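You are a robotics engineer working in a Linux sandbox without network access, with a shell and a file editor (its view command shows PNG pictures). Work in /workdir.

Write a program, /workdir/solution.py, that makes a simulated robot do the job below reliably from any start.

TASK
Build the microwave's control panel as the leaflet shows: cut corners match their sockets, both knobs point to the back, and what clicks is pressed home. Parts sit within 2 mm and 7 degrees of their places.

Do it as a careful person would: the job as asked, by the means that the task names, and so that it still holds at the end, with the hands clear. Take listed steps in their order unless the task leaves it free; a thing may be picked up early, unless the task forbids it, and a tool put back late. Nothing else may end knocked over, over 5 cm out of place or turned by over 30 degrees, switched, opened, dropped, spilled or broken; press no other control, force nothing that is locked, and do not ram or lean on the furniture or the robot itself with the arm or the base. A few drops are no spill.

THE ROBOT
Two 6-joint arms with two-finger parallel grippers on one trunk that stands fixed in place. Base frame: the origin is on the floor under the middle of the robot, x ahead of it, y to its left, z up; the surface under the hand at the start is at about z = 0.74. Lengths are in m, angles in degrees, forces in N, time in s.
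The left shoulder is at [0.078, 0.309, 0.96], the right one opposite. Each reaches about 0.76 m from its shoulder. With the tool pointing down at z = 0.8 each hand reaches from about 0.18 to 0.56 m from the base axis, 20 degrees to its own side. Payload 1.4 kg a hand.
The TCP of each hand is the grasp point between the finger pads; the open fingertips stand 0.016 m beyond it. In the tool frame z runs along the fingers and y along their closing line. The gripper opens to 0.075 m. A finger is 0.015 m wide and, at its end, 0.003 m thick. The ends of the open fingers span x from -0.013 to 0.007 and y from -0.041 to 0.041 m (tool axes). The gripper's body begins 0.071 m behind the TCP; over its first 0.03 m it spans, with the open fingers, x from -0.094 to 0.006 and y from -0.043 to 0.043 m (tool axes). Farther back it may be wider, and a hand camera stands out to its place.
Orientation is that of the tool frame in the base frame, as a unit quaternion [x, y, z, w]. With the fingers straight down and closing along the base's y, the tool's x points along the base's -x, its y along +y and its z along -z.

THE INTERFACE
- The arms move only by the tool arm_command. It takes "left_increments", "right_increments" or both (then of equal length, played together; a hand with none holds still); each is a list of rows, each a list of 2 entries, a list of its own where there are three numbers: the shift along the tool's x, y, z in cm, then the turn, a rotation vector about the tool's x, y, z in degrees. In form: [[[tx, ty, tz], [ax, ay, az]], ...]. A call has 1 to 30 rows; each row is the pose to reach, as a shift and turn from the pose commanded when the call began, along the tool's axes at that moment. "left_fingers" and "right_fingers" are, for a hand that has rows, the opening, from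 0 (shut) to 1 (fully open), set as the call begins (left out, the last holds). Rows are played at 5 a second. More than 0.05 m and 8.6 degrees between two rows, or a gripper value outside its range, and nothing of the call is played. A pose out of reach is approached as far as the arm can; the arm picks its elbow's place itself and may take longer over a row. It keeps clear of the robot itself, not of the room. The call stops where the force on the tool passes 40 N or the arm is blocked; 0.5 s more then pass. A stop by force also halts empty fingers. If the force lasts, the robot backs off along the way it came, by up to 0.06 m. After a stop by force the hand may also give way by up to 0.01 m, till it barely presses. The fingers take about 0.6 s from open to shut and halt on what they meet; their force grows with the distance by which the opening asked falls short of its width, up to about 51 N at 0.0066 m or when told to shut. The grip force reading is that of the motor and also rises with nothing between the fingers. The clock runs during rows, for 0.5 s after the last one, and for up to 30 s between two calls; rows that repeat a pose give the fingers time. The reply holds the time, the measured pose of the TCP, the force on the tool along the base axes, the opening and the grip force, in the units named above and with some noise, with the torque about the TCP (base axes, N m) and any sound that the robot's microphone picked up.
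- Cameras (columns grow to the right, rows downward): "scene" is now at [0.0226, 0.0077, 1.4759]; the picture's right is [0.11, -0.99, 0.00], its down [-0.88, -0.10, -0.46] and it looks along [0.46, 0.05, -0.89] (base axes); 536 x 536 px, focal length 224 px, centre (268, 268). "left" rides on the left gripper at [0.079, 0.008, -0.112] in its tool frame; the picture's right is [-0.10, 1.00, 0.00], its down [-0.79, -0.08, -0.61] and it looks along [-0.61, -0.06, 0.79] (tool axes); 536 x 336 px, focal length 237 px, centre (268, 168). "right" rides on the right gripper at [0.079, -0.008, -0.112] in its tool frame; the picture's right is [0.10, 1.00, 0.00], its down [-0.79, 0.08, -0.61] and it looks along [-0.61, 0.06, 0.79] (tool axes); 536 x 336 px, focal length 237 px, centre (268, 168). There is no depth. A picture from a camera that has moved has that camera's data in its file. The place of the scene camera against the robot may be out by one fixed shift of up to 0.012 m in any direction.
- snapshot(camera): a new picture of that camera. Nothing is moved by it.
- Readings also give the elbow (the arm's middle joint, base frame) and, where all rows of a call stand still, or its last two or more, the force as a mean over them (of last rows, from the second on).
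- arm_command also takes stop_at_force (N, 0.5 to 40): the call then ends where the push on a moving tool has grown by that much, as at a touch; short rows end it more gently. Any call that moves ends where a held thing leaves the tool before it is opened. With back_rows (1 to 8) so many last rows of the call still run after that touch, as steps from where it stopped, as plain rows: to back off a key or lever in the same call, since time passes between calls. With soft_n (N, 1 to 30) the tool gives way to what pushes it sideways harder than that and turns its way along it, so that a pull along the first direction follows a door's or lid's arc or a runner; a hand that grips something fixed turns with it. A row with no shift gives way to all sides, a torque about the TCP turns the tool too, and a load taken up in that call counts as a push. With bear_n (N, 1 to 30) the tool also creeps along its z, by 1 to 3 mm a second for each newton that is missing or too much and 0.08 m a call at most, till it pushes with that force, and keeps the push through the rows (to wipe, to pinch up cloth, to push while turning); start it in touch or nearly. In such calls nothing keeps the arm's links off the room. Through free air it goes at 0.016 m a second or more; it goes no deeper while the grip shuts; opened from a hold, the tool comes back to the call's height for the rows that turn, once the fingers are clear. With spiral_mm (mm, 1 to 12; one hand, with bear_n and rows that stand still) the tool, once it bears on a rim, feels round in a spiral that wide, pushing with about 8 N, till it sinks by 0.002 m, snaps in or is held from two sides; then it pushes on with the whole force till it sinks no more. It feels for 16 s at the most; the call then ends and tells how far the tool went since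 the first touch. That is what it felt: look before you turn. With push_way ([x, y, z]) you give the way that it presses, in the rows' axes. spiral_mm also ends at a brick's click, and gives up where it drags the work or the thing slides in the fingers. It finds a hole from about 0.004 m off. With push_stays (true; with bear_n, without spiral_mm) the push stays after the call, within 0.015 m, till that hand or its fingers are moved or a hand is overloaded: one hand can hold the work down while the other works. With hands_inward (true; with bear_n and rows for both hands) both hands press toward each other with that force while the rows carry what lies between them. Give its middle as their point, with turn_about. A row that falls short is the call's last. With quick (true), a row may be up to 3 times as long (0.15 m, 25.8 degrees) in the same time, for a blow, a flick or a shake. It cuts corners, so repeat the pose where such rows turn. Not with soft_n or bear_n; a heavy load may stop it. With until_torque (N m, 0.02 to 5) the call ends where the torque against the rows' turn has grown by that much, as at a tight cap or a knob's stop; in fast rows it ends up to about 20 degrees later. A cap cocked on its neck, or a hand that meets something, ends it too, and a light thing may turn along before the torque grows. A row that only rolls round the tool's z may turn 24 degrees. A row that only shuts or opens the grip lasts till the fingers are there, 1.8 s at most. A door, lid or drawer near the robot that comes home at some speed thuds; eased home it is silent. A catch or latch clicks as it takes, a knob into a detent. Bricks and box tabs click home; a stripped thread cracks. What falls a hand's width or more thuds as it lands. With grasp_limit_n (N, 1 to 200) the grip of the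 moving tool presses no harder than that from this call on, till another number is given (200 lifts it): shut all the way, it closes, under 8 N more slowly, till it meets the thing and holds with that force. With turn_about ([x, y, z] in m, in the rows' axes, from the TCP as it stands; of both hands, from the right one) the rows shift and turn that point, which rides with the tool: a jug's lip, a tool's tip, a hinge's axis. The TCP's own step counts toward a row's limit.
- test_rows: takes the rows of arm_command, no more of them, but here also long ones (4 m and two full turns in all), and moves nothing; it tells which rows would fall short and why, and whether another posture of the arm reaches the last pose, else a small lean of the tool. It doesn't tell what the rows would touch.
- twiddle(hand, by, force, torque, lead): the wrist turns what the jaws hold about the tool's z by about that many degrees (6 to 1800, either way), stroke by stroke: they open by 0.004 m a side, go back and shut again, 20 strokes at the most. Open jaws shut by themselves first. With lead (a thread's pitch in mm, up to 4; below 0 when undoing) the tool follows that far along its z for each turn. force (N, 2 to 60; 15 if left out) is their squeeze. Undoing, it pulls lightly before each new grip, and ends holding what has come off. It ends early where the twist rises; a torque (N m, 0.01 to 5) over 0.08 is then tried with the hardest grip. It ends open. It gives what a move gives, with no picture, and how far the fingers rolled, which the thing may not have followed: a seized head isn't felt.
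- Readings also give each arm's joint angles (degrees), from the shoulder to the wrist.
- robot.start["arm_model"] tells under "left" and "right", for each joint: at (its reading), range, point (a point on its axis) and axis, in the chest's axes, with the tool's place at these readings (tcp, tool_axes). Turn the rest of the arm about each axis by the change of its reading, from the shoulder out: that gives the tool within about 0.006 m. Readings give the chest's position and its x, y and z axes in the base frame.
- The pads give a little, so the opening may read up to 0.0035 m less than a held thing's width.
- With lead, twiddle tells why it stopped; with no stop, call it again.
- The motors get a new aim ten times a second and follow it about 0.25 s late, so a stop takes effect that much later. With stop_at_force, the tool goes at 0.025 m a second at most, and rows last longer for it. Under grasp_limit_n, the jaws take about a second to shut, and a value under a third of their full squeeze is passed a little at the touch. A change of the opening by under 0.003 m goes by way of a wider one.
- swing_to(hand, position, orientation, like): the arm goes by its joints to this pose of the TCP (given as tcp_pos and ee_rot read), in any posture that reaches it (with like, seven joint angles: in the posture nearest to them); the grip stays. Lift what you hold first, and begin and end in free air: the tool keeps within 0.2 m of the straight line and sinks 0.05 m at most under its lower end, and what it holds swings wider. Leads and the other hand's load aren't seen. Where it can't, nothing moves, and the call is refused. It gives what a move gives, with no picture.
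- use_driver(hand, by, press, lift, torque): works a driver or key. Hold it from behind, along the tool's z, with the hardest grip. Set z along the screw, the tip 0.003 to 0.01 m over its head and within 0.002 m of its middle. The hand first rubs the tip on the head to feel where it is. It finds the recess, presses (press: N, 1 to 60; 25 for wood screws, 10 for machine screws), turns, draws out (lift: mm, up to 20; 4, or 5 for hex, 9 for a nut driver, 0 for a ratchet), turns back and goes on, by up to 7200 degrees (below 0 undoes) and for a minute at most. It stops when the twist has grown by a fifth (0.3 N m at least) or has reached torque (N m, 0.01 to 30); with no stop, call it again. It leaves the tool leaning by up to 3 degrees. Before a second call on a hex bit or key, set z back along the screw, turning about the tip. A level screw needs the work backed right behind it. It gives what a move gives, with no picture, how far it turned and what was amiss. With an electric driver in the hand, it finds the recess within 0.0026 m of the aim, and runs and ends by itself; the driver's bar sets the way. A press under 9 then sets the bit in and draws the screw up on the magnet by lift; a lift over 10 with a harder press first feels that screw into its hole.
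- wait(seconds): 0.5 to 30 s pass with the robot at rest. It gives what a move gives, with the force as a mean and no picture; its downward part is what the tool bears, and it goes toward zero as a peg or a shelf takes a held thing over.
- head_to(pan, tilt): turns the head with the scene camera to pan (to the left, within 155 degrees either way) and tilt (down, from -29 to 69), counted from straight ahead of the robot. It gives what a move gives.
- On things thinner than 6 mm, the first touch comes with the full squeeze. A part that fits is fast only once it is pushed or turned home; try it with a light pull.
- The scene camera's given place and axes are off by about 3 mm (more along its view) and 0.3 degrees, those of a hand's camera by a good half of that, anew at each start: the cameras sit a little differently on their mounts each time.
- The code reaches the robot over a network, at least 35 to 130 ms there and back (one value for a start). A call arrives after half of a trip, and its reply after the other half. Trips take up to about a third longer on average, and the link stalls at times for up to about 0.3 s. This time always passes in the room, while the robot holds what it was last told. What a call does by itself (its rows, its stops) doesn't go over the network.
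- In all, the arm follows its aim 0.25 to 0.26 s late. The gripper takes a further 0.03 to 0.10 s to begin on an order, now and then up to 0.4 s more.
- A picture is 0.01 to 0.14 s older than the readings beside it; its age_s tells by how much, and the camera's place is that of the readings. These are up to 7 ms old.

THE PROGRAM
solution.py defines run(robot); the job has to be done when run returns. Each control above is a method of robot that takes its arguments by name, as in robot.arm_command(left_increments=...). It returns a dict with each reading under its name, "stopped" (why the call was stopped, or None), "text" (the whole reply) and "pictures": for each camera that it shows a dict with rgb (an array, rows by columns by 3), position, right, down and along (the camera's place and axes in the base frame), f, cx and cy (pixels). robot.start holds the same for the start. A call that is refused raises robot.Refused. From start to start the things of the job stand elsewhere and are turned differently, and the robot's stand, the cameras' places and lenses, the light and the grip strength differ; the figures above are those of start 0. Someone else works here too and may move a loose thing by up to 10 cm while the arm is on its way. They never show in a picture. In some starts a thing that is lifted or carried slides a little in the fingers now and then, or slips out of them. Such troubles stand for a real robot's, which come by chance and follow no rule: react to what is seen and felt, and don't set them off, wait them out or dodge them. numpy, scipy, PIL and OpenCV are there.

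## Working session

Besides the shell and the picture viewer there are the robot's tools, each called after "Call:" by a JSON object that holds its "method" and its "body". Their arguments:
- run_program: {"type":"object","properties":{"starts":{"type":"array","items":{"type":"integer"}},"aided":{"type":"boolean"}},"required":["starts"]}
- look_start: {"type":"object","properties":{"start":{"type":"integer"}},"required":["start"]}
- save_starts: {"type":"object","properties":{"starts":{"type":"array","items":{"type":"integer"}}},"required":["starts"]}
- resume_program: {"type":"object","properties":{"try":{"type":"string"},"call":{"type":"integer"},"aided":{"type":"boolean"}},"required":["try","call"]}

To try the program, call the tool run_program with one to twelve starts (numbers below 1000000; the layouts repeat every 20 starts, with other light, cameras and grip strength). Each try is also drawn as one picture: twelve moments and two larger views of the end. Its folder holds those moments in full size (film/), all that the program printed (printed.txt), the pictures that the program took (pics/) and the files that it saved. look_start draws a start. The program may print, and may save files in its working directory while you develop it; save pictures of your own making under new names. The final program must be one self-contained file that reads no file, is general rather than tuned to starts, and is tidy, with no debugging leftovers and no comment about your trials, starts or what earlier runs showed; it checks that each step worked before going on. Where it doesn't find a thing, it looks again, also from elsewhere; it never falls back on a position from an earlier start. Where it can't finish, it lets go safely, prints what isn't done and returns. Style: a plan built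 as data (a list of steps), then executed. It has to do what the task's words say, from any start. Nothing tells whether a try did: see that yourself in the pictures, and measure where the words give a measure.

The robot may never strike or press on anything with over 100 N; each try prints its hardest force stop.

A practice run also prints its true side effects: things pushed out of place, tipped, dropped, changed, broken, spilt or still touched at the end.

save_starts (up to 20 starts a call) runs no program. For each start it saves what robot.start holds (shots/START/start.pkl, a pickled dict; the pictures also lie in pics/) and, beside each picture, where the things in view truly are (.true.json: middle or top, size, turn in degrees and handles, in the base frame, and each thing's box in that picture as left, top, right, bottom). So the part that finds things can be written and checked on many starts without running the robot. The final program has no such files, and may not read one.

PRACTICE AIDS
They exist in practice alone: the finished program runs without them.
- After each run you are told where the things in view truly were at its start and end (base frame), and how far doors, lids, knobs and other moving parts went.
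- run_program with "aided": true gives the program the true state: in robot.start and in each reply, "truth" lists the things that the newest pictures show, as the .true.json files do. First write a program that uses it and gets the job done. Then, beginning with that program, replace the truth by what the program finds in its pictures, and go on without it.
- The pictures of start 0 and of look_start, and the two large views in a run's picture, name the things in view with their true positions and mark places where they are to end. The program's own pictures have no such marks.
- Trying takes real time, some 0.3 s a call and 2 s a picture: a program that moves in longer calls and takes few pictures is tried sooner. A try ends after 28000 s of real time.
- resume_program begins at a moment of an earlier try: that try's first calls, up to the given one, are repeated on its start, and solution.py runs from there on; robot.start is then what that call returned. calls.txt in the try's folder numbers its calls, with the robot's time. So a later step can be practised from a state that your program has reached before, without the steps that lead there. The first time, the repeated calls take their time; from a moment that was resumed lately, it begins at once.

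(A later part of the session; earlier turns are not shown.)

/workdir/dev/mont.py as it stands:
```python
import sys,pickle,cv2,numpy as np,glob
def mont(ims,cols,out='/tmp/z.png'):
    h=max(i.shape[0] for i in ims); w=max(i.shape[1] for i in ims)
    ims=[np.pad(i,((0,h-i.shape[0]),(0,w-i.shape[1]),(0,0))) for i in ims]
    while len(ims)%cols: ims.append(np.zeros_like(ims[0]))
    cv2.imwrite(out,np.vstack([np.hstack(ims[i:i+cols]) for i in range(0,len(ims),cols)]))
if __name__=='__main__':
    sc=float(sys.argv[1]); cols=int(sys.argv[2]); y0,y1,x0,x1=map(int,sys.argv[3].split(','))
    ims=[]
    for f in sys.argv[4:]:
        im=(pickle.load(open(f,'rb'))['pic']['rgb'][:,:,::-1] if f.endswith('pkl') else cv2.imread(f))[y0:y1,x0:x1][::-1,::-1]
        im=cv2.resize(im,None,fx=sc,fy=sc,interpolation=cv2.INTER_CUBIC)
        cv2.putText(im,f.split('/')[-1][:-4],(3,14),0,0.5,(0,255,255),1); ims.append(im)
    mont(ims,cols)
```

```bash
cd /workdir && grep -n "large knob" runs/045_start129/log.txt | cut -c1-200 | tail; grep -n "PICK large" runs/045_start129/log.txt; n=$(grep -n "PICK large" runs/045_start129/log.txt | tail -1 | cut -d: -f1); sed -n "$n,$((n+70))p" runs/045_start129/log.txt | cut -c1-260
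```

```text
46:c112 v32   saw large knob [777.18 -251.39] -64.27 526.04 [0.22 0.40 0.48]
54:c130 v38   saw large knob [775.30 -254.37] -68.13 444.91 [0.08 0.44 0.86]
807:c904 v223 PICK large knob [775.30 -254.37] -68.13 right cost 5.37 width 38 opening 58.00 short 4.00 tip 12.50 pitch 56.50 heading 1.92
830:c934 v229 PRINT Taking up the large knob again: the right arm was stopped: stopped in row 9 (right hand): the held thing left the tool; the commanded pose is now the measured one.
868:c1204 v299 NOTE search large knob [727.09 225.81 15.00] 1 [704.56 218.87 22.53] 164.27 81.20 0.48 []
870:c1216 v302 PRINT Taking up the large knob again: the large knob is nowhere to be seen.
871:c1216 v302 TROUBLE the large knob is nowhere to be seen
872:c1216 v302 PRINT Giving up: the large knob could not be fitted.
873:c1218 v302 PRINT Not done: the large knob is not fitted.
807:c904 v223 PICK large knob [775.30 -254.37] -68.13 right cost 5.37 width 38 opening 58.00 short 4.00 tip 12.50 pitch 56.50 heading 1.92
c904 v223 PICK large knob [775.30 -254.37] -68.13 right cost 5.37 width 38 opening 58.00 short 4.00 tip 12.50 pitch 56.50 heading 1.92
c908 v224   inspect [776.68 -249.41 3.42] -66.08 0.85 []
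c908 v224   settle [0.24 -3.57 26.87]
c909 v224   settle [2.03 -1.69 7.51]
c910 v224   settle [0.84 -0.60 -3.83]
c912 v225   track [-0.31 0.15 0.36 -0.23 0.12 -0.25] 0.78 z 3.78 tool [-8.69 -1.12 -4.53 0.24 0.46 -0.00]
c912 v225   settle [0.75 -0.93 9.64]
c913 v225   settle [-4.04 -0.74 -8.44]
c914 v225   settle [10.02 0.55 26.78]
c915 v225   settle [-2.25 -0.28 -10.23]
c916 v225   settle [-0.11 0.95 3.48]
c919 v226   track [0.47 0.85 -0.59 -0.12 0.18 -0.30] 0.83 z 3.21 tool [8.81 0.08 1.29 -0.63 0.93 -0.03]
c919 v226   settle [-3.89 0.14 -8.15]
c920 v226   settle [1.16 -0.29 2.11]
c921 v226   settle [-3.37 -1.21 -5.00]
c922 v226   settle [0.46 -0.09 3.04]
c923 v226   settle [1.24 0.67 0.84]
c925 v227   track [0.00 0.17 -0.35 -0.28 0.21 -0.37] 0.83 z 2.85 tool [-1.67 0.39 0.19 -0.76 -0.47 -0.78]
c926 v227   gripped 34.80 52.20
c928 v228   in hand [0.07 0.10 0.94 -0.80 0.49 -0.09] 0.84 opening 34.60
c931 v229   in hand [-0.01 0.07 -0.01 -0.01 0.06 0.15] 0.79 opening 34.60
c932 v229 PUT [610.00 -240.00] -60.00
c934 v229 TEXT [stopped in row 9 (right hand): the held thing left the tool; the commanded pose is now the measured one]
c934 v229 PRINT Taking up the large knob again: the right arm was stopped: stopped in row 9 (right hand): the held thing left the tool; the commanded pose is now the measured one.
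c934 v229 TROUBLE the right arm was stopped: stopped in row 9 (right hand): the held thing left the tool; the commanded pose is now the measured one
c935 v229 NOTE realigned [0.01 0.01 1.17 -0.25 0.08 -0.02]
c944 v230 anchor right 27 0 0.81 1178 [0.95 1.49 0.08 0.06 0.14 0.21]
c956 v233 anchor right 27 0 0.68 958 [-0.57 -1.18 -1.89 0.25 -0.40 -0.29]
c966 v236 gone fuse [706.45 230.81]
c975 v237 anchor left 24 0 0.60 916 [-2.24 2.29 1.06 0.39 -0.51 -0.05]
c987 v241 anchor left 24 0 0.77 875 [0.60 0.12 -1.83 -0.53 -0.00 -0.05]
c990 v242 anchor left 24 0 0.71 517 [0.12 0.48 0.52 -0.52 0.17 0.00]
c999 v245 anchor left 24 0 0.84 282 [1.20 -0.02 2.08 0.05 0.47 0.43]
c1025 v253 anchor right 27 0 0.80 886 [0.53 -0.49 -0.71 -0.05 0.12 0.26]
c1028 v254 anchor right 27 0 0.66 809 [-0.38 -0.22 1.45 0.15 -0.20 0.17]
c1037 v257 anchor right 27 0 0.79 728 [0.33 -0.83 0.95 -0.66 -0.09 -0.32]
c1049 v261 anchor right 27 0 0.74 793 [-0.44 2.28 1.66 -0.28 0.00 0.06]
c1053 v262 anchor right 27 0 0.82 161 [0.87 0.32 0.15 -0.15 0.16 0.12]
c1058 v263 anchor right 27 0 0.79 663 [0.55 2.36 0.55 0.09 0.11 0.04]
c1071 v266 anchor right 27 0 0.80 680 [1.54 2.02 1.57 -0.35 0.32 0.31]
c1079 v268 anchor right 27 0 0.76 1145 [-0.76 -0.28 1.13 -0.10 -0.02 0.20]
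c1083 v269 anchor right 27 0 0.77 1173 [-0.49 0.83 0.07 0.36 -0.30 -0.03]
c1087 v270 anchor right 27 0 0.78 832 [-0.72 0.66 0.85 -0.12 -0.10 0.04]
c1091 v271 anchor right 27 0 0.83 335 [0.71 0.38 0.45 0.10 -0.07 -0.00]
c1095 v272 anchor right 27 0 0.67 721 [-2.14 -2.65 -3.16 0.13 0.20 0.02]
c1100 v273 anchor right 27 0 0.86 226 [0.05 -1.03 1.71 0.20 0.15 -0.23]
c1104 v274 anchor right 27 0 0.79 854 [-0.40 -1.03 1.17 -0.08 0.01 0.06]
c1108 v275 anchor right 27 0 0.83 743 [-0.31 -0.47 0.84 0.31 -0.14 0.07]
c1112 v276 anchor right 27 0 0.78 1012 [-1.31 0.42 0.65 -0.04 -0.06 0.11]
c1124 v279 anchor right 27 0 0.77 822 [-1.74 1.74 0.35 -0.12 0.27 0.10]
c1128 v280 anchor right 27 0 0.69 645 [-0.81 2.47 1.19 -0.16 0.23 -0.08]
c1142 v283 anchor left 24 0 0.73 1092 [-0.28 0.04 -0.11 0.11 0.05 0.07]
c1146 v284 anchor left 24 0 0.81 930 [-0.52 -0.79 -0.04 0.06 0.02 0.13]
c1150 v285 anchor left 24 0 0.80 1170 [-1.21 -1.43 0.28 -0.03 -0.15 0.40]
c1154 v286 anchor left 24 0 0.71 957 [-0.34 1.43 -0.54 -0.04 0.18 0.03]
c1158 v287 anchor left 24 0 0.72 931 [-2.29 0.29 0.20 -0.24 0.21 0.13]
c1162 v288 anchor left 24 0 0.73 700 [0.25 0.87 0.91 -0.14 0.11 0.05]
c1166 v289 anchor left 24 0 0.59 151 [0.63 -0.23 0.11 0.00 0.10 0.12]
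c1175 v291 anchor left 24 0 0.79 571 [-1.56 -1.54 1.20 0.28 -0.10 0.06]
c1183 v293 anchor left 24 0 0.77 618 [-0.84 -1.11 -0.04 -0.00 0.19 0.07]
c1200 v297 anchor left 24 0 0.80 665 [-1.66 -0.05 3.25 0.96 0.22 -0.25]
c1204 v299 NOTE search large knob [727.09 225.81 15.00] 1 [704.56 218.87 22.53] 164.27 81.20 0.48 []
c1208 v299 anchor left 24 0 0.54 388 [0.16 -2.48 0.46 0.54 0.24 0.07]
c1216 v302 PRINT Taking up the large knob again: the large knob is nowhere to be seen.
c1216 v302 TROUBLE the large knob is nowhere to be seen
c1216 v302 PRINT Giving up: the large knob could not be fitted.
c1218 v302 PRINT Not done: the large knob is not fitted.
```

```bash
cd /workdir && cat dev/dbg.py | head -120; cat dev/dsm.py; ls runs/045_start129 | head -5; cat dev/show.py
```

```text
import pickle, time, os
np.set_printoptions(precision=2, suppress=True, linewidth=220)
DBG = dict(calls=0, views=0, truth={}, t0=time.time(), last=[])
def fmt(a):
    if isinstance(a, (float, np.floating)): return f'{a:.2f}'
    if isinstance(a, (list, tuple)): return '[' + ' '.join(fmt(x) for x in a) + ']'
    if isinstance(a, np.ndarray): return '[' + ' '.join(f'{x:.2f}' for x in a.ravel()) + ']'
    return str(a)
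def note(*a):
    with open('log.txt', 'a') as f: f.write(f"c{DBG['calls']} v{DBG['views']} " + ' '.join(fmt(x) for x in a) + '\n')
def gist(reply):
    return [l for l in reply['text'].split('\n') if l and not l.startswith(('left_', 'right_', 'chest', 'head')) and 'joints allow' not in l and 'stops so far' not in l]
def trace_call(arm, reply):
    DBG['calls'] += 1
    if DBG['calls'] > DBG.get('budget', 1300): raise RuntimeError('budget')
    odd = gist(reply)[1:]
    if odd: note('TEXT', odd)
def trace_truth(r):
    DBG['calls'] += 1
    DBG['last'] = r.get('truth') or []
    if 'heard' in r['text']: note('SNAPSHOT TEXT', [l for l in r['text'].split('\n') if 'heard' in l])
    for t in DBG['last']: DBG['truth'][(t['name'], tuple(np.round(t['centre'][:2], 2)))] = t
def trace_view(bench, arm, view):
    DBG['views'] += 1
    ok, png = cv2.imencode('.png', view.rgb.astype('u1'))
    pickle.dump(dict(png=png, f=view.focus, pose=view.pose, side=arm.side, mount=arm.mount, opening=arm.opening, board=bench.board, truth=DBG['last'], anchored=view.anchored,
                     held=None if arm.held is None else (arm.held.kind.name, arm.in_hand), things=[(t.kind.name, bench.place_of(t), t.fitted) for t in bench.things]), open(f"v{DBG['views']:03d}.pkl", 'wb'))
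def report(bench):
    for t in bench.things: note('THING', t.kind.name, t.pose[:3, 3], yaw_of(t.pose), t.score, t.distance)
    pickle.dump(list(DBG['truth'].values()), open('truth.pk', 'wb'))
    print(len(bench.things), 'things; missing', [k.name for k in KINDS if sum(t.kind is k for t in bench.things) < 1 + (k is SWITCH)], 'cpu', round(time.process_time()), 'real', round(time.time() - DBG['t0']))
def state_of(bench):
    arms = [{k: v for k, v in a.__dict__.items() if k not in ('robot', 'reply', 'held', 'sounds')} for a in bench.arms]
    return dict(arms=arms, board=bench.board, board_sigmas=bench.board_sigmas, covariance=bench.covariance, things=[(t.kind.name, t.pose, t.score, t.distance, t.fitted) for t in bench.things],
                held=[None if a.held is None else bench.things.index(a.held) for a in bench.arms], calls=DBG['calls'], views=DBG['views'], extra=getattr(bench, 'extra', None))
def checkpoint(bench):
    pickle.dump(state_of(bench), open(f"ck{DBG['calls']:04d}.pk", 'wb')); note('CHECKPOINT')
def restore(bench, path):
    s = pickle.load(open(path, 'rb')); K = {k.name: k for k in KINDS}
    bench.board, bench.board_sigmas, bench.covariance = s['board'], s['board_sigmas'], s['covariance']
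    bench.things = [Thing(K[n], *rest) for n, *rest in s['things']]
    for a, d, h in zip(bench.arms, s['arms'], s['held']): a.__dict__.update(d); a.held = None if h is None else bench.things[h]
    DBG['calls'], DBG['views'] = s['calls'], s['views']
    return s

def resumed(robot, path):
    bench = object.__new__(Bench); bench.robot = robot; bench.rng = np.random.default_rng(0); bench.sounds = []; bench.missed = {}; bench.silent = []
    bench.arms = [object.__new__(Arm) for _ in range(2)]
    for a in bench.arms: a.robot = robot; a.reply = robot.start; a.load = np.zeros(6); a.sounds = bench.sounds
    restore(bench, '/workdir/runs/' + path)
    for a in bench.arms: a.read(robot.start)
    return bench
def trace_move(arm, before, aims, path, moved, learn):
    with open('moves.pk', 'ab') as f: pickle.dump(dict(side=arm.side, before=before, aims=aims, goal=path[-1], q=arm.q, joints=arm.joints, way=arm.way, moved=moved, learn=learn, call=DBG['calls'], held=arm.held is not None), f)
def truth_at(goal, r=14):
    return [(t['name'][-6:], np.array(t['centre']) * 1000, np.array(t['foot_top_z']) * 1000, t['yaw'], t['tilt']) for t in DBG['last'] if apart(frame(np.array(t['centre']) * 1000), goal) < r]
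HOOK = None
import sys,re
run,a,b=sys.argv[1],int(sys.argv[2]),int(sys.argv[3]); out=[]
for l in open(f'/workdir/runs/{run}/log.txt'):
    m=re.match(r'c\d+ v(\d+) (.*)',l)
    if not m or not a<=int(m[1])<=b: continue
    t=m[2]
    if t.startswith('NOTE search'):
        g=re.match(r'NOTE search ([a-z ]+) \[[^\]]*\] (\d) \[([^\]]*)\] (\S+) (\S+) (\S+) (.*)',t)
        tr=re.findall(r'\[([^\[]{5,7}) \[[^\]]*\] \[[^\]]*\] (\S+) (\d+)\]',g[7]); tr=[x[2] for x in tr if x[0].strip()[-4:]==g[1][-4:]]
        out.append(f"v{m[1]} S(t{float(g[4]):.0f}/{','.join(tr)} {g[6]})")
    elif t.startswith('PICK'): out.append('P(c%s p%s)'%(re.search(r'cost (\S+)',t)[1],re.search(r'pitch (-?\d+)',t)[1]))
    elif t.startswith('NOTE set down'): out.append('up(%s)'%' '.join(x.split('.')[0] for x in t.split()[3:]))
    elif t.startswith('TROUBLE'): out.append('!'+t[8:].replace('the ','')[:34])
    elif t.startswith(('NOTE DROP','NOTE FAILED')): out.append('\n'+t[5:].split('[')[0]+f'v{m[1]}')
    elif t.startswith(('SEAT','PUT')): out.append(t.split()[0])
o=[]
for x in out:
    if o and o[-1]==x: continue
    o.append(x)
print(' '.join(o))
calls.txt
ck0139.pk
ck0215.pk
ck0280.pk
ck0309.pk
"""show.py RUN scale crop v1 v2 ... : views with model overlays. crop = 'all' or 'tip' or y0,y1,x0,x1 ; suffix r on view = raw"""
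import sys,pickle
sys.path[:0]=['/workdir','/workdir/dev']
from solution import *
from mont import mont
K={k.name:k for k in KINDS}
def load(run,n):
    d=pickle.load(open(f'/workdir/runs/{run}/v{int(n):03d}.pkl','rb'))
    rgb=cv2.imdecode(d['png'],1); hand=inv(d['mount'])
    v=View(dict(rgb=rgb,f=d['f'],cx=268,cy=168),d['pose'],[(fingers(d['opening']),hand),(palm(d['opening']),hand)])
    v.anchored=d['anchored']; v.to_arm=np.eye(4)
    return v,d
def draw(v,items,sc,crop=(0,336,0,536),label=''):
    y0,y1,x0,x1=crop
    im=cv2.resize(np.ascontiguousarray(v.rgb[y0:y1,x0:x1,::-1].astype('u1')),None,fx=sc,fy=sc,interpolation=cv2.INTER_CUBIC)
    for shape,T,col in items:
        e=Edges(v,shape,inv(v.pose)@T,v.blockers)
        for p in (e.uv+0.5-[x0,y0])*sc: cv2.circle(im,(int(p[0]),int(p[1])),0 if sc<3 else 1,col,-1)
    im=np.ascontiguousarray(im[::-1,::-1]); cv2.putText(im,label,(3,14),0,0.5,(0,255,255),1)
    return im
if __name__=='__main__':
    run,sc,crop=sys.argv[1],float(sys.argv[2]),sys.argv[3]
    crop={'all':(0,336,0,536),'tip':(70,220,160,376),'wide':(40,260,100,436)}.get(crop) or tuple(map(int,crop.split(',')))
    ims=[]
    for n in sys.argv[4:]:
        v,d=load(run,n.rstrip('r'))
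        items=[]
        if not n.endswith('r'):
            items=[(BOARD,d['board'],(255,255,0))]+[(K[k].shape,T,(255,0,255)) for k,T,f in d['things'] if not (d['held'] and d['held'][0]==k)]
            if d['held']: items.append((K[d['held'][0]].shape,v.pose@inv(d['mount'])@d['held'][1],(0,255,255)))
        ims.append(draw(v,items,sc,crop,n))
    mont(ims,max(1,min(len(ims),int(1600//ims[0].shape[1]))))
```

```bash
cd /workdir && python3 dev/show.py 045_start129 1.4 all 227r 229r 230r 231r 232r 233r && grep -n -A3 -B3 "left the tool" runs/045_start129/calls.txt | cut -c1-300 | head; ls runs/045_start129 | grep -v "^v[0-9]" | head -40
```

```text
calls.txt
ck0139.pk
ck0215.pk
ck0280.pk
ck0309.pk
ck0395.pk
ck0439.pk
ck0471.pk
ck0547.pk
ck0593.pk
ck0625.pk
ck0718.pk
ck0747.pk
ck0823.pk
ck0863.pk
ck0903.pk
film
film.png
log.txt
moves.pk
pics
printed.txt
solution.py
```

View /tmp/z.png

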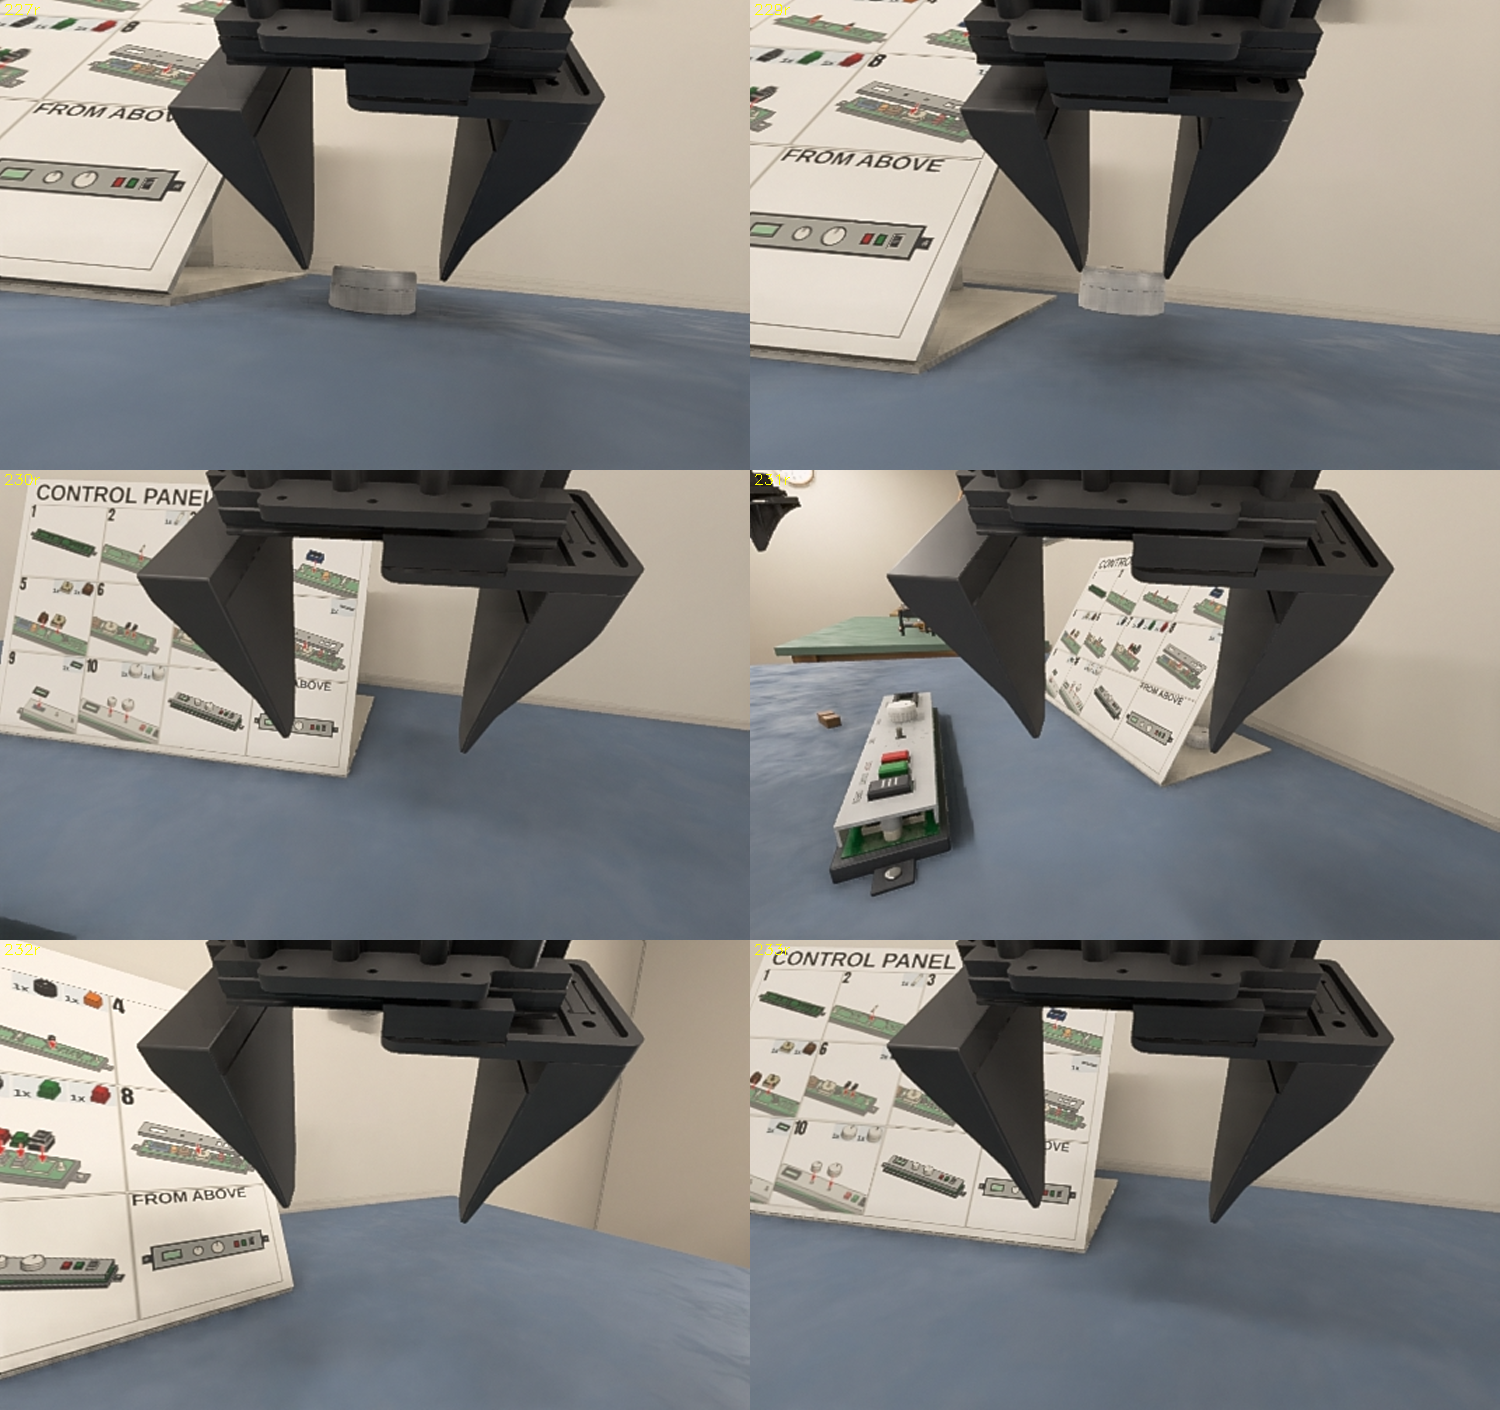

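```bash
cd /workdir && cat src/c_parts.py src/h_planning.py src/d_kinematics.py
```

```text
# ---------------------------------------------------------------- the parts, the board and the hand


@dataclass
class Grip:
    """Where the fingers take a part: along its x, at which heading, how wide, with their tips how high, and how much wider they may open.

    Some grips only serve to move the part on the table; these may stop short of its middle.
    """
    x: float
    heading: float
    width: float
    tip: float
    room: float = 20.0
    seats: bool = True
    short: float = 0.0


@dataclass(eq=False)
class Kind:
    """A sort of part. It looks the same when turned by its period, and the sides that the fingers hold end at its top.

    Its weight is given in N where it bends the arm.
    """
    name: str
    colour: str
    shape: Shape
    period: float
    top: float
    grips: list
    weight: float = 0.0

    def __post_init__(self):
        self.size = np.ptp(self.shape.corners, axis=0)
        self.round = any(grip.heading % 90 for grip in self.grips)
        solids = [np.vstack(solid[:2]) for solid in self.shape.solids]
        self.middle = frame(np.average([solid.mean(0) for solid in solids], 0, [ConvexHull(solid).volume for solid in solids]))


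def box_grips(width, depth, tip):
    return [Grip(0, heading, width if heading % 180 else depth, tip) for heading in (-90, 0, 90, 180)]


def round_grips(diameter, tip):
    return [Grip(0, heading, diameter, tip) for heading in range(-150, 181, 30)]


def shafted(outline, paint):
    return Shape([prism(outline, 0, 15.9, paint), prism(disc(11.3), 15.9, 17.7, 'brass'), prism(disc(5.6), 15.9, 33.7, 'steel')])


def capped(base, shoulder, cap, height, paint, marks=()):
    return Shape([prism(base, 0, shoulder, paint), prism(cap, shoulder, height - 1.5, paint),
                  prism(cap, height - 1.5, height, paint, grown(cap, -1.5)), *marks])


def knob(diameter):
    pointer = span(-1, 1, 0.13 * diameter, 0.45 * diameter)
    return Shape([prism(disc(diameter - 0.3, corners=32), 0, 16.9, 'white'), decal(pointer, 17.3, 'black')])


def fascia():
    def block(x0, x1, y0, y1, z0=13.2):
        return prism(span(x0, x1, y0, y1), z0, 16, 'fascia')

    solids, x = [block(-160, 160, -29.1, -27, 0), block(-160, 160, 27, 29.1, 0)], -160
    for at, width, depth in ((-114, 43.6, 19.7), (-44, 8, 8), (14, 8, 8), (74, 14.8, 20.7), (98, 14.8, 20.7), (126, 19.7, 27.8)):
        left, right = at - width / 2, at + width / 2
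        solids += [block(x, left, -27, 27), block(left, right, depth / 2, 27), block(left, right, -27, -depth / 2)]
        x = right
    return Shape(solids + [block(x, 160, -27, 27)], 2.5, slender=True)


def fuse():
    lying = frame([0, 0, 3], turn(0, 90))
    return Shape([prism(disc(6), -10, 10, 'white', T=lying), prism(disc(6.2), 10, 16, 'steel', T=lying),
                  prism(disc(6.2), -16, -10, 'steel', T=lying)], 1.0)


def board():
    solids = [prism(rect(329.1, 67.3), -BOARD_TOP, -1.4, 'black'), prism(rect(319.2, 57.5), -1.4, 0, 'board')]
    for x, outline in ((-114, rect(50, 28, 7)), (-74, rect(16, 22, 5)), (-44, rect(30, 34, 8)), (14, rect(42, 42, 10)),
                       (50, disc(16)), (74, rect(12, 20)), (98, rect(12, 20)), (126, rect(24, 34))):
        solids += ring(grown(outline, 0.67) + (x, 0), grown(outline, 2.6) + (x, 0), 0, RIM, 'cream')
    for x in POSTS[:, 0]:
        solids += [prism(disc(11.1, (x, 0)), 0, 7.5, 'cream'), prism(disc(6, (x, 0)), 7.5, 18, 'cream')]
    return Shape(solids, 2.5)


def fingers(opening, step=0.0):
    solids = []
    for side in (-1, 1):
        tip, middle, root = (span(x0, x1, side * (opening / 2 + y0), side * (opening / 2 + y1))
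                             for x0, x1, y0, y1 in ((-7, 4.6, 0.4, 3.3), (-25.6, 6.9, -0.4, 6.9), (-73, 7.3, 6.2, 22.3)))
        solids += [prism(middle, -14, 16, 'black', tip), prism(root, -52, -14, 'black', middle)]
    return Shape(solids, step)


def palm(opening):
    half = opening / 2
    return Shape([prism(span(-100, 9, -max(48, half + 24), max(48, half + 24)), -110, -60, 'black')]
                 + [prism(span(-80, 8, side * (half + 4), side * (half + 24)), -60, -52, 'black') for side in (-1, 1)], 0)


BOARD_TOP, RIM, GROOVE = 16.6, 4.75, 12.0
POSTS = np.array([(-151.0, 0, 0), (151.0, 0, 0)])
BOARD = board()
CLIPS = Shape([prism(span(-22.5, -13.5, side * 9.5, side * 15.5), 0, 11, 'steel') for side in (-1, 1)], 0)
BOLT_TABS = Shape([prism(rect(376, 26), -BOARD_TOP, -8, 'black')], 0)
ELBOW_ROOM = Shape([decal(span(-40, 190, -75, 75), 0.01, 'table')], 0)
STRIPES = [decal(rect(11, 1.5, at=(0, y)), 30.5, 'white') for y in (-4, 0, 4)]

FUSE = Kind('fuse', 'white', fuse(), 180, 6, [Grip(0, heading, 32, -0.8, seats=False) for heading in (0, 180)]
            + [Grip(0, heading, 6, 0.5) for heading in (-90, 90)])
BLOCK = Kind('grooved block', 'warm', Shape([prism(rect(40, 16), 0, 14, 'wood')]), 180, 14, [])
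CRADLED = replace(FUSE, shape=Shape(FUSE.shape.solids + [prism(rect(40, 16), -GROOVE, 14 - GROOVE, 'wood')], 1.0))
BUZZER = Kind('buzzer', 'dark', Shape([prism(disc(15.7, corners=24), 0, 12.9, 'black'), decal(disc(3, corners=8), 12.9, 'steel')], 1.0),
              30, 13, round_grips(16, 6.5))
RELAY = Kind('relay', 'warm', Shape([prism(rect(16, 22, 5.1), 0, 16.1, 'orange')], 1.0), 360, 16, box_grips(16, 22, 7.5))
DISPLAY = Kind('display module', 'blue', Shape([prism(rect(49.7, 27.7, 7), 0, 16.7, 'blue'), decal(rect(38, 16), 16.7, 'black')]),
               360, 17, box_grips(50, 28, 7.5))
TIMER = Kind('timer', 'warm', shafted(rect(42, 42, 10), 'zinc'), 360, 16, box_grips(42, 42, 7.5))
SELECTOR = Kind('selector', 'warm', shafted(rect(30, 34, 8), 'brown'), 360, 16, box_grips(30, 34, 7.5))
SWITCH = Kind('microswitch', 'dark', Shape([prism(rect(11.9, 19.9), 0, 13.1, 'black'), prism(rect(4, 6), 13.1, 15.5, 'white')], 1.0),
              180, 13, box_grips(12, 20, 6.5))
PLUNGER = Kind('door plunger', 'dark', capped(rect(24, 34), 17.6, rect(18.7, 26.7), 30.5, 'black', STRIPES), 180, 18, box_grips(24, 34, 8))
START_KEY, STOP_KEY = (Kind(f'{name} keycap', paint, capped(rect(16.8, 24.8), 8.3, rect(13.5, 19.6), 21.6, paint), 180, 21,
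                            box_grips(13.7, 19.8, 12)) for name, paint in (('start', 'green'), ('stop', 'red')))
FASCIA = Kind('fascia', 'white', fascia(), 360, 16, [Grip(x, heading, 58, 5) for x in (-30, 0, 30) for heading in (0, 180)]
              + [Grip(x, heading, width, 9.5, 11, False) for x, width in ((98.8, 34.8), (-147.9, 24.2), (147.9, 24.2)) for heading in (-90, 90)], 1.2)
BEZEL = Kind('bezel', 'dark', Shape(ring(rect(42.8, 18.3), rect(51.8, 27.8), 3.1, 11.2, 'black') + [prism(rect(42.8, 18.3), 0, 3.4, 'pane')]),
             180, 11, box_grips(52, 28, 4.8))
SMALL_KNOB = Kind('small knob', 'white', knob(28), 360, 17, round_grips(28, 5))
LARGE_KNOB = Kind('large knob', 'white', knob(38), 360, 17, round_grips(38, 5))
KNOBS, KEYS = (SMALL_KNOB, LARGE_KNOB), (START_KEY, STOP_KEY)
PANEL = Shape(BOARD.solids[:2] + [(low + 7.5 * UP, high + 7.5 * UP, paint) for low, high, paint in FASCIA.shape.solids], 2.5)
KINDS = (FUSE, BLOCK, BUZZER, RELAY, DISPLAY, TIMER, SELECTOR, SWITCH, PLUNGER, START_KEY, STOP_KEY, FASCIA, BEZEL, SMALL_KNOB, LARGE_KNOB)


@dataclass(eq=False)
class Thing:
    """A part in the world, with how well and from how far it was last seen, and the holds that were tried on it.

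    It is askew if it does not stand flat on the table; if it fell, it may have been read the wrong way up.
    """
    kind: Kind
    pose: np.ndarray
    score: float = 1.0
    distance: float = 0.0
    fitted: bool = False
    askew: bool = False
    fell: bool = False
    tried: tuple = ()

    @property
    def looks(self):
        """The kind that is fitted to pictures of it: the fuse is so plain that its block is taken with it."""
        return CRADLED if self.kind is FUSE and not self.askew and self.pose[2, 3] > GROOVE / 2 else self.kind


# ---------------------------------------------------------------- planning moves

CELL, GRID_CORNER, GRID_SIZE = 1.0, np.array([0.0, -800.0]), (900, 1600)


class Terrain:
    """The height of what stands on the table, each thing widened by a margin."""

    def __init__(self, board, placed, margin=4.0):
        self.heights = np.zeros(GRID_SIZE, 'f4')
        fixed = [] if board is None else [(shape, board) for shape in (BOARD, CLIPS, BOLT_TABS)]
        solids = [apply(T, np.vstack(solid[:2])) for shape, T in [*fixed, *placed] for solid in shape.solids]
        for corners in sorted(solids, key=lambda corners: corners[:, 2].max()):
            outline = (corners[:, None, :2] + disc(2 * margin, corners=8)).reshape(-1, 2)
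            cells = np.round((outline - GRID_CORNER)[:, ::-1] / CELL * 8).astype('i4')
            cv2.fillConvexPoly(self.heights, cv2.convexHull(cells), float(corners[:, 2].max()), shift=3)

    def under(self, points):
        cells = np.round((points[..., :2] - GRID_CORNER) / CELL).astype(int).clip(0, np.array(GRID_SIZE) - 1)
        return self.heights[cells[..., 0], cells[..., 1]]

    def clearance(self, T, points, table=0.0):
        """How far the points of a body at these poses stay above the things, or above the bare table taken at that height."""
        world = apply(T, points)
        heights = self.under(world)
        return (world[..., 2] - np.where(heights > 0, heights, table)).min(-1)


def lattice(*axes):
    return np.stack(np.meshgrid(*axes), -1).reshape(-1, 3).astype(float)


CAMERA_POINTS = [(x, y, z) for x, z in ((74, -106), (88, -103), (102, -121), (84, -137)) for y in (-20, 0, 20)]
HAND_POINTS = np.vstack([CAMERA_POINTS, lattice([10, 30, 50], [-8, 8], [-108]),
                         lattice([-100, -70, -40, -15, 8], [-46, -23, 0, 23, 46], [-64]), lattice([-75, -12], [-30, 30], [-150, -220])])
FINGER_POINTS = np.array([(x, y, z) for z, back, front, thick in ((16, -7, 5, 3.3), (8, -12, 5.5, 4.3), (0, -17, 6, 5.3), (-14, -26, 7, 7),
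                          (-26, -41, 7, 12), (-38, -56, 7, 17), (-52, -73, 7, 22))
                          for x in (back, (back + front) / 2, front) for y in (0, thick)], float)
PAD = np.array([(x, 0, z) for z in range(16, 0, -1) for x in np.linspace(-7 - 0.62 * (16 - z), 4.6, 12)])


def finger_points(opening):
    half = FINGER_POINTS + [0, opening / 2, 0]
    return np.vstack([half, half * [1, -1, 1]])


def hand_points(opening):
    return np.vstack([HAND_POINTS, finger_points(opening)])


def foot_points(kind):
    width, depth = kind.size[:2]
    return lattice(np.linspace(-width / 2, width / 2, int(width / 11) + 2), np.linspace(-depth / 2, depth / 2, int(depth / 11) + 2), [0])


def travel(arm, goal, terrain, opening=None, headroom=26.0):
    """Goes to a pose by the joints, bowed out where the hand would come near the trunk and raised where it or its load would come near something."""
    if arm.leeway(goal) < -4:
        raise Trouble(f'the {arm.side} arm does not reach there')
    ends = np.array([arm.joints, arm.joints_at(goal)])
    count = int(np.abs(ends[1] - ends[0]).max()) + 2
    points = hand_points(arm.opening) if opening is None else np.vstack([hand_points(arm.opening), hand_points(opening)])
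    if arm.held is not None:
        foot = foot_points(arm.held.kind)
        points = np.vstack([points, apply(arm.in_hand, foot), apply(arm.in_hand, foot + arm.held.kind.size[2] * UP)])
    points = (points[:, None] + [(0, 0, 0), (7, 7, 0), (-7, -7, 0), (7, -7, 0), (-7, 7, 0)]).reshape(-1, 3)
    for bow in (0, 8, 16, 28):
        path = np.linspace(*ends, count) + np.outer(np.sin(np.linspace(0, np.pi, count)), [0, 0.6, -1, 0.4, 0, 0]) * bow
        path[:, 2] = np.maximum(path[:, 2], min(ends[:, 2].min(), 45))
        path = np.vstack([lifted(path, lift_over(terrain, arm, path, points, headroom)), ends[1]])
        roomy = arm.room(path).min() > min(15, arm.room(ends).min() - 3)
        if (roomy or bow == 28) and arm.allows(path[np.linspace(0, count, 13).astype(int)[1:]]):
            return arm.follow(path, opening)
    raise Trouble(f'the {arm.side} arm has no clear way there')


def lift_over(terrain, arm, path, points, headroom):
    """How far to raise the hand along a path so that its points clear the terrain by the headroom, and by half of it near the ends."""
    along = np.r_[0, np.cumsum(np.linalg.norm(np.diff(apply(arm.pose_at(path), points[::20]), axis=0), axis=2).max(1))]
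    wanted = np.minimum(headroom, 13 + 0.5 * np.minimum(along, along[-1] - along))
    lift = np.zeros(len(path))
    for _ in range(3):
        lift += np.maximum(0, wanted - terrain.clearance(arm.pose_at(lifted(path, lift)), points))
        lift = (lift - 0.4 * np.maximum(0, np.abs(along - along[:, None]) - 25)).max(1).clip(0, 160)
    return lift


def lifted(joints, height):
    """The joint angles with the hand raised by about that height from the shoulder, keeping its direction."""
    reach = UPPER_ARM * np.sin(np.radians(joints[:, 1])) + FOREARM * np.sin(np.radians(joints[:, 1] + joints[:, 2] - FOREARM_BEND))
    angle = np.degrees(height / np.maximum(reach, 150))
    joints = joints + np.outer(angle, [0, -1, 0, 1, 0, 0])
    joints[:, 3] = np.minimum(joints[:, 3], JOINT_HIGH[3] - 5)
    return joints


# ---------------------------------------------------------------- kinematics

SHOULDER_OUT, UPPER_ARM, FOREARM, FOREARM_BEND, WRIST_LINK = 20.0, 264.0, 252.2, 13.76, 74.0
WRIST_TO_TCP = np.array([44.0, 0.0, 166.3])
JOINT_LOW = np.array([-140.0, -85.0, 31.0, -86.0, -86.0, -116.0])
JOINT_HIGH = np.array([140.0, 116.0, 172.0, 86.0, 86.0, 116.0])


def forward(q):
    """The tool pose, from the point where the arm's first axis passes the shoulder's height."""
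    q = np.asarray(q, float)
    upper, fore, wrist = q[..., 1], q[..., 1] + q[..., 2] - FOREARM_BEND, q[..., 1:4].sum(-1)
    p = UPPER_ARM * turn(1, upper)[..., 2] + FOREARM * turn(1, fore)[..., 2] + WRIST_LINK * turn(1, wrist)[..., 2]
    R = turn(1, wrist) @ turn(0, q[..., 4]) @ turn(2, q[..., 5])
    return frame(yaw=q[..., 0]) @ frame(p + [SHOULDER_OUT, 0, 0] + R @ WRIST_TO_TCP, R)


def inverse(T, straightest=FOREARM_BEND):
    """The joint angles for tool poses. The arm stops short where its elbow would have to be straighter than allowed."""
    centre = T[..., :3, 3] - T[..., :3, :3] @ WRIST_TO_TCP
    azimuth = np.degrees(np.arctan2(centre[..., 1], centre[..., 0]))
    R = turn(2, -azimuth) @ T[..., :3, :3]
    wrist = np.arctan2(R[..., 0, 2], R[..., 2, 2]) % (2 * np.pi)
    out = np.hypot(centre[..., 0], centre[..., 1]) - SHOULDER_OUT - WRIST_LINK * np.sin(wrist)
    up = centre[..., 2] - WRIST_LINK * np.cos(wrist)
    cosine = (out ** 2 + up ** 2 - UPPER_ARM ** 2 - FOREARM ** 2) / (2 * UPPER_ARM * FOREARM)
    bend = np.maximum(np.arccos(np.clip(cosine, -1, 1)), np.radians(straightest - FOREARM_BEND))
    upper = np.arctan2(out, up) - np.arctan2(FOREARM * np.sin(bend), UPPER_ARM + FOREARM * np.cos(bend))
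    elbow = bend + np.radians(FOREARM_BEND)
    side, roll = -np.arcsin(np.clip(R[..., 1, 2], -1, 1)), np.arctan2(R[..., 1, 0], R[..., 1, 1])
    return np.degrees(np.stack([np.radians(azimuth), upper, elbow, wrist - upper - elbow, side, roll], -1))


def jacobian(q):
    """Shift and turn of the tool along the base's axes for a degree of each joint."""
    T = forward(q)
    local = gap(T, forward(q + 0.01 * np.eye(6))) * 100
    return np.vstack([T[:3, :3] @ local[:, :3].T, T[:3, :3] @ local[:, 3:].T])
```

```bash
cd /workdir && n=$(grep -n "PICK display" runs/045_start179/log.txt | head -1 | cut -d: -f1); sed -n "$n,$((n+32))p" runs/045_start179/log.txt | cut -c1-200; python3 dev/show.py 045_start179 2.4 wide 78r 79r 80r 81r
```

```text
c308 v78 PICK display module [769.99 284.74] 111.05 left cost 7.24 width 50 opening 73.00 short 0.00 tip 12.50 pitch 58.00 heading 11.13
c312 v79   inspect [767.57 283.88 4.24] 111.68 0.69 []
c312 v79   settle [-0.16 3.07 26.84]
c313 v79   settle [2.94 0.29 5.90]
c314 v79   settle [0.07 0.78 -1.24]
c316 v80   track [-0.47 -0.44 -0.19 -0.43 0.09 -2.56] 0.77 z 4.05 tool [-10.98 0.86 -6.83 -2.22 0.59 -1.63]
c316 v80   settle [-0.55 0.65 12.82]
c317 v80   settle [-1.17 0.38 1.19]
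c319 v81   track [0.04 -0.03 -0.42 -0.21 -0.10 1.21] 0.78 z 3.63 tool [-1.06 0.99 -1.45 0.95 1.14 0.41]
c320 v81   gripped 0.10 38.30
c320 v81 PRINT Taking up the display module again: the fingers missed the display module.
c320 v81 TROUBLE the fingers missed the display module
c336 v85   saw grooved block [405.07 235.49] 60.87 379.39 [0.83 0.15 0.42]
c336 v85   fuse 0.47 [1.33 3.17 11.92 0.07 0.06 -4.10]
c342 v86 anchor left 18 0 0.73 1269 [-0.23 -1.47 1.51 0.04 -0.08 -0.08]
c345 v87 anchor left 19 0 0.80 679 [0.61 0.69 0.81 0.03 -0.06 -0.25]
c348 v89   saw microswitch [454.79 -132.57] 170.08 564.53 [0.60]
c351 v90   saw microswitch [452.66 -128.92] -1.03 424.00 [0.70]
c354 v90 anchor left 20 0 0.75 890 [-0.40 -0.52 1.89 0.04 0.08 0.04]
c374 v97   saw stop keycap [419.40 -342.53] 81.26 321.39 [0.81]
c374 v97   saw microswitch [644.40 -367.38] 24.30 332.25 [0.75]
c380 v98 anchor right 12 0 0.67 1700 [-0.54 1.67 2.37 0.06 -0.37 0.12]
c380 v99   saw microswitch [458.82 -131.07] 175.13 305.84 [0.56]
c380 v99   saw bezel [429.67 -189.25] 134.44 299.75 [0.03 0.18 0.66]
c383 v99 anchor right 13 0 0.78 704 [0.29 -1.95 0.93 0.15 -0.04 0.23]
c383 v100   saw microswitch [458.57 -131.39] 173.12 327.42 [0.67]
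c386 v101   saw microswitch [451.78 -131.14] 174.83 477.78 [0.75]
c386 v101   saw bezel [420.85 -189.00] 135.68 459.02 [0.32 0.78]
c389 v102   saw bezel [421.58 -190.25] 134.66 359.40 [0.46 0.76]
c392 v102 anchor right 14 0 0.77 1111 [1.33 1.87 -1.07 -0.00 0.05 0.03]
c392 v103   saw microswitch [457.78 -131.06] 172.90 287.66 [0.64]
c395 v103 anchor right 15 0 0.75 939 [0.21 0.56 -0.55 -0.10 -0.13 0.04]
c395 v104   saw microswitch [647.72 -367.00] 22.62 496.15 [0.52]
```

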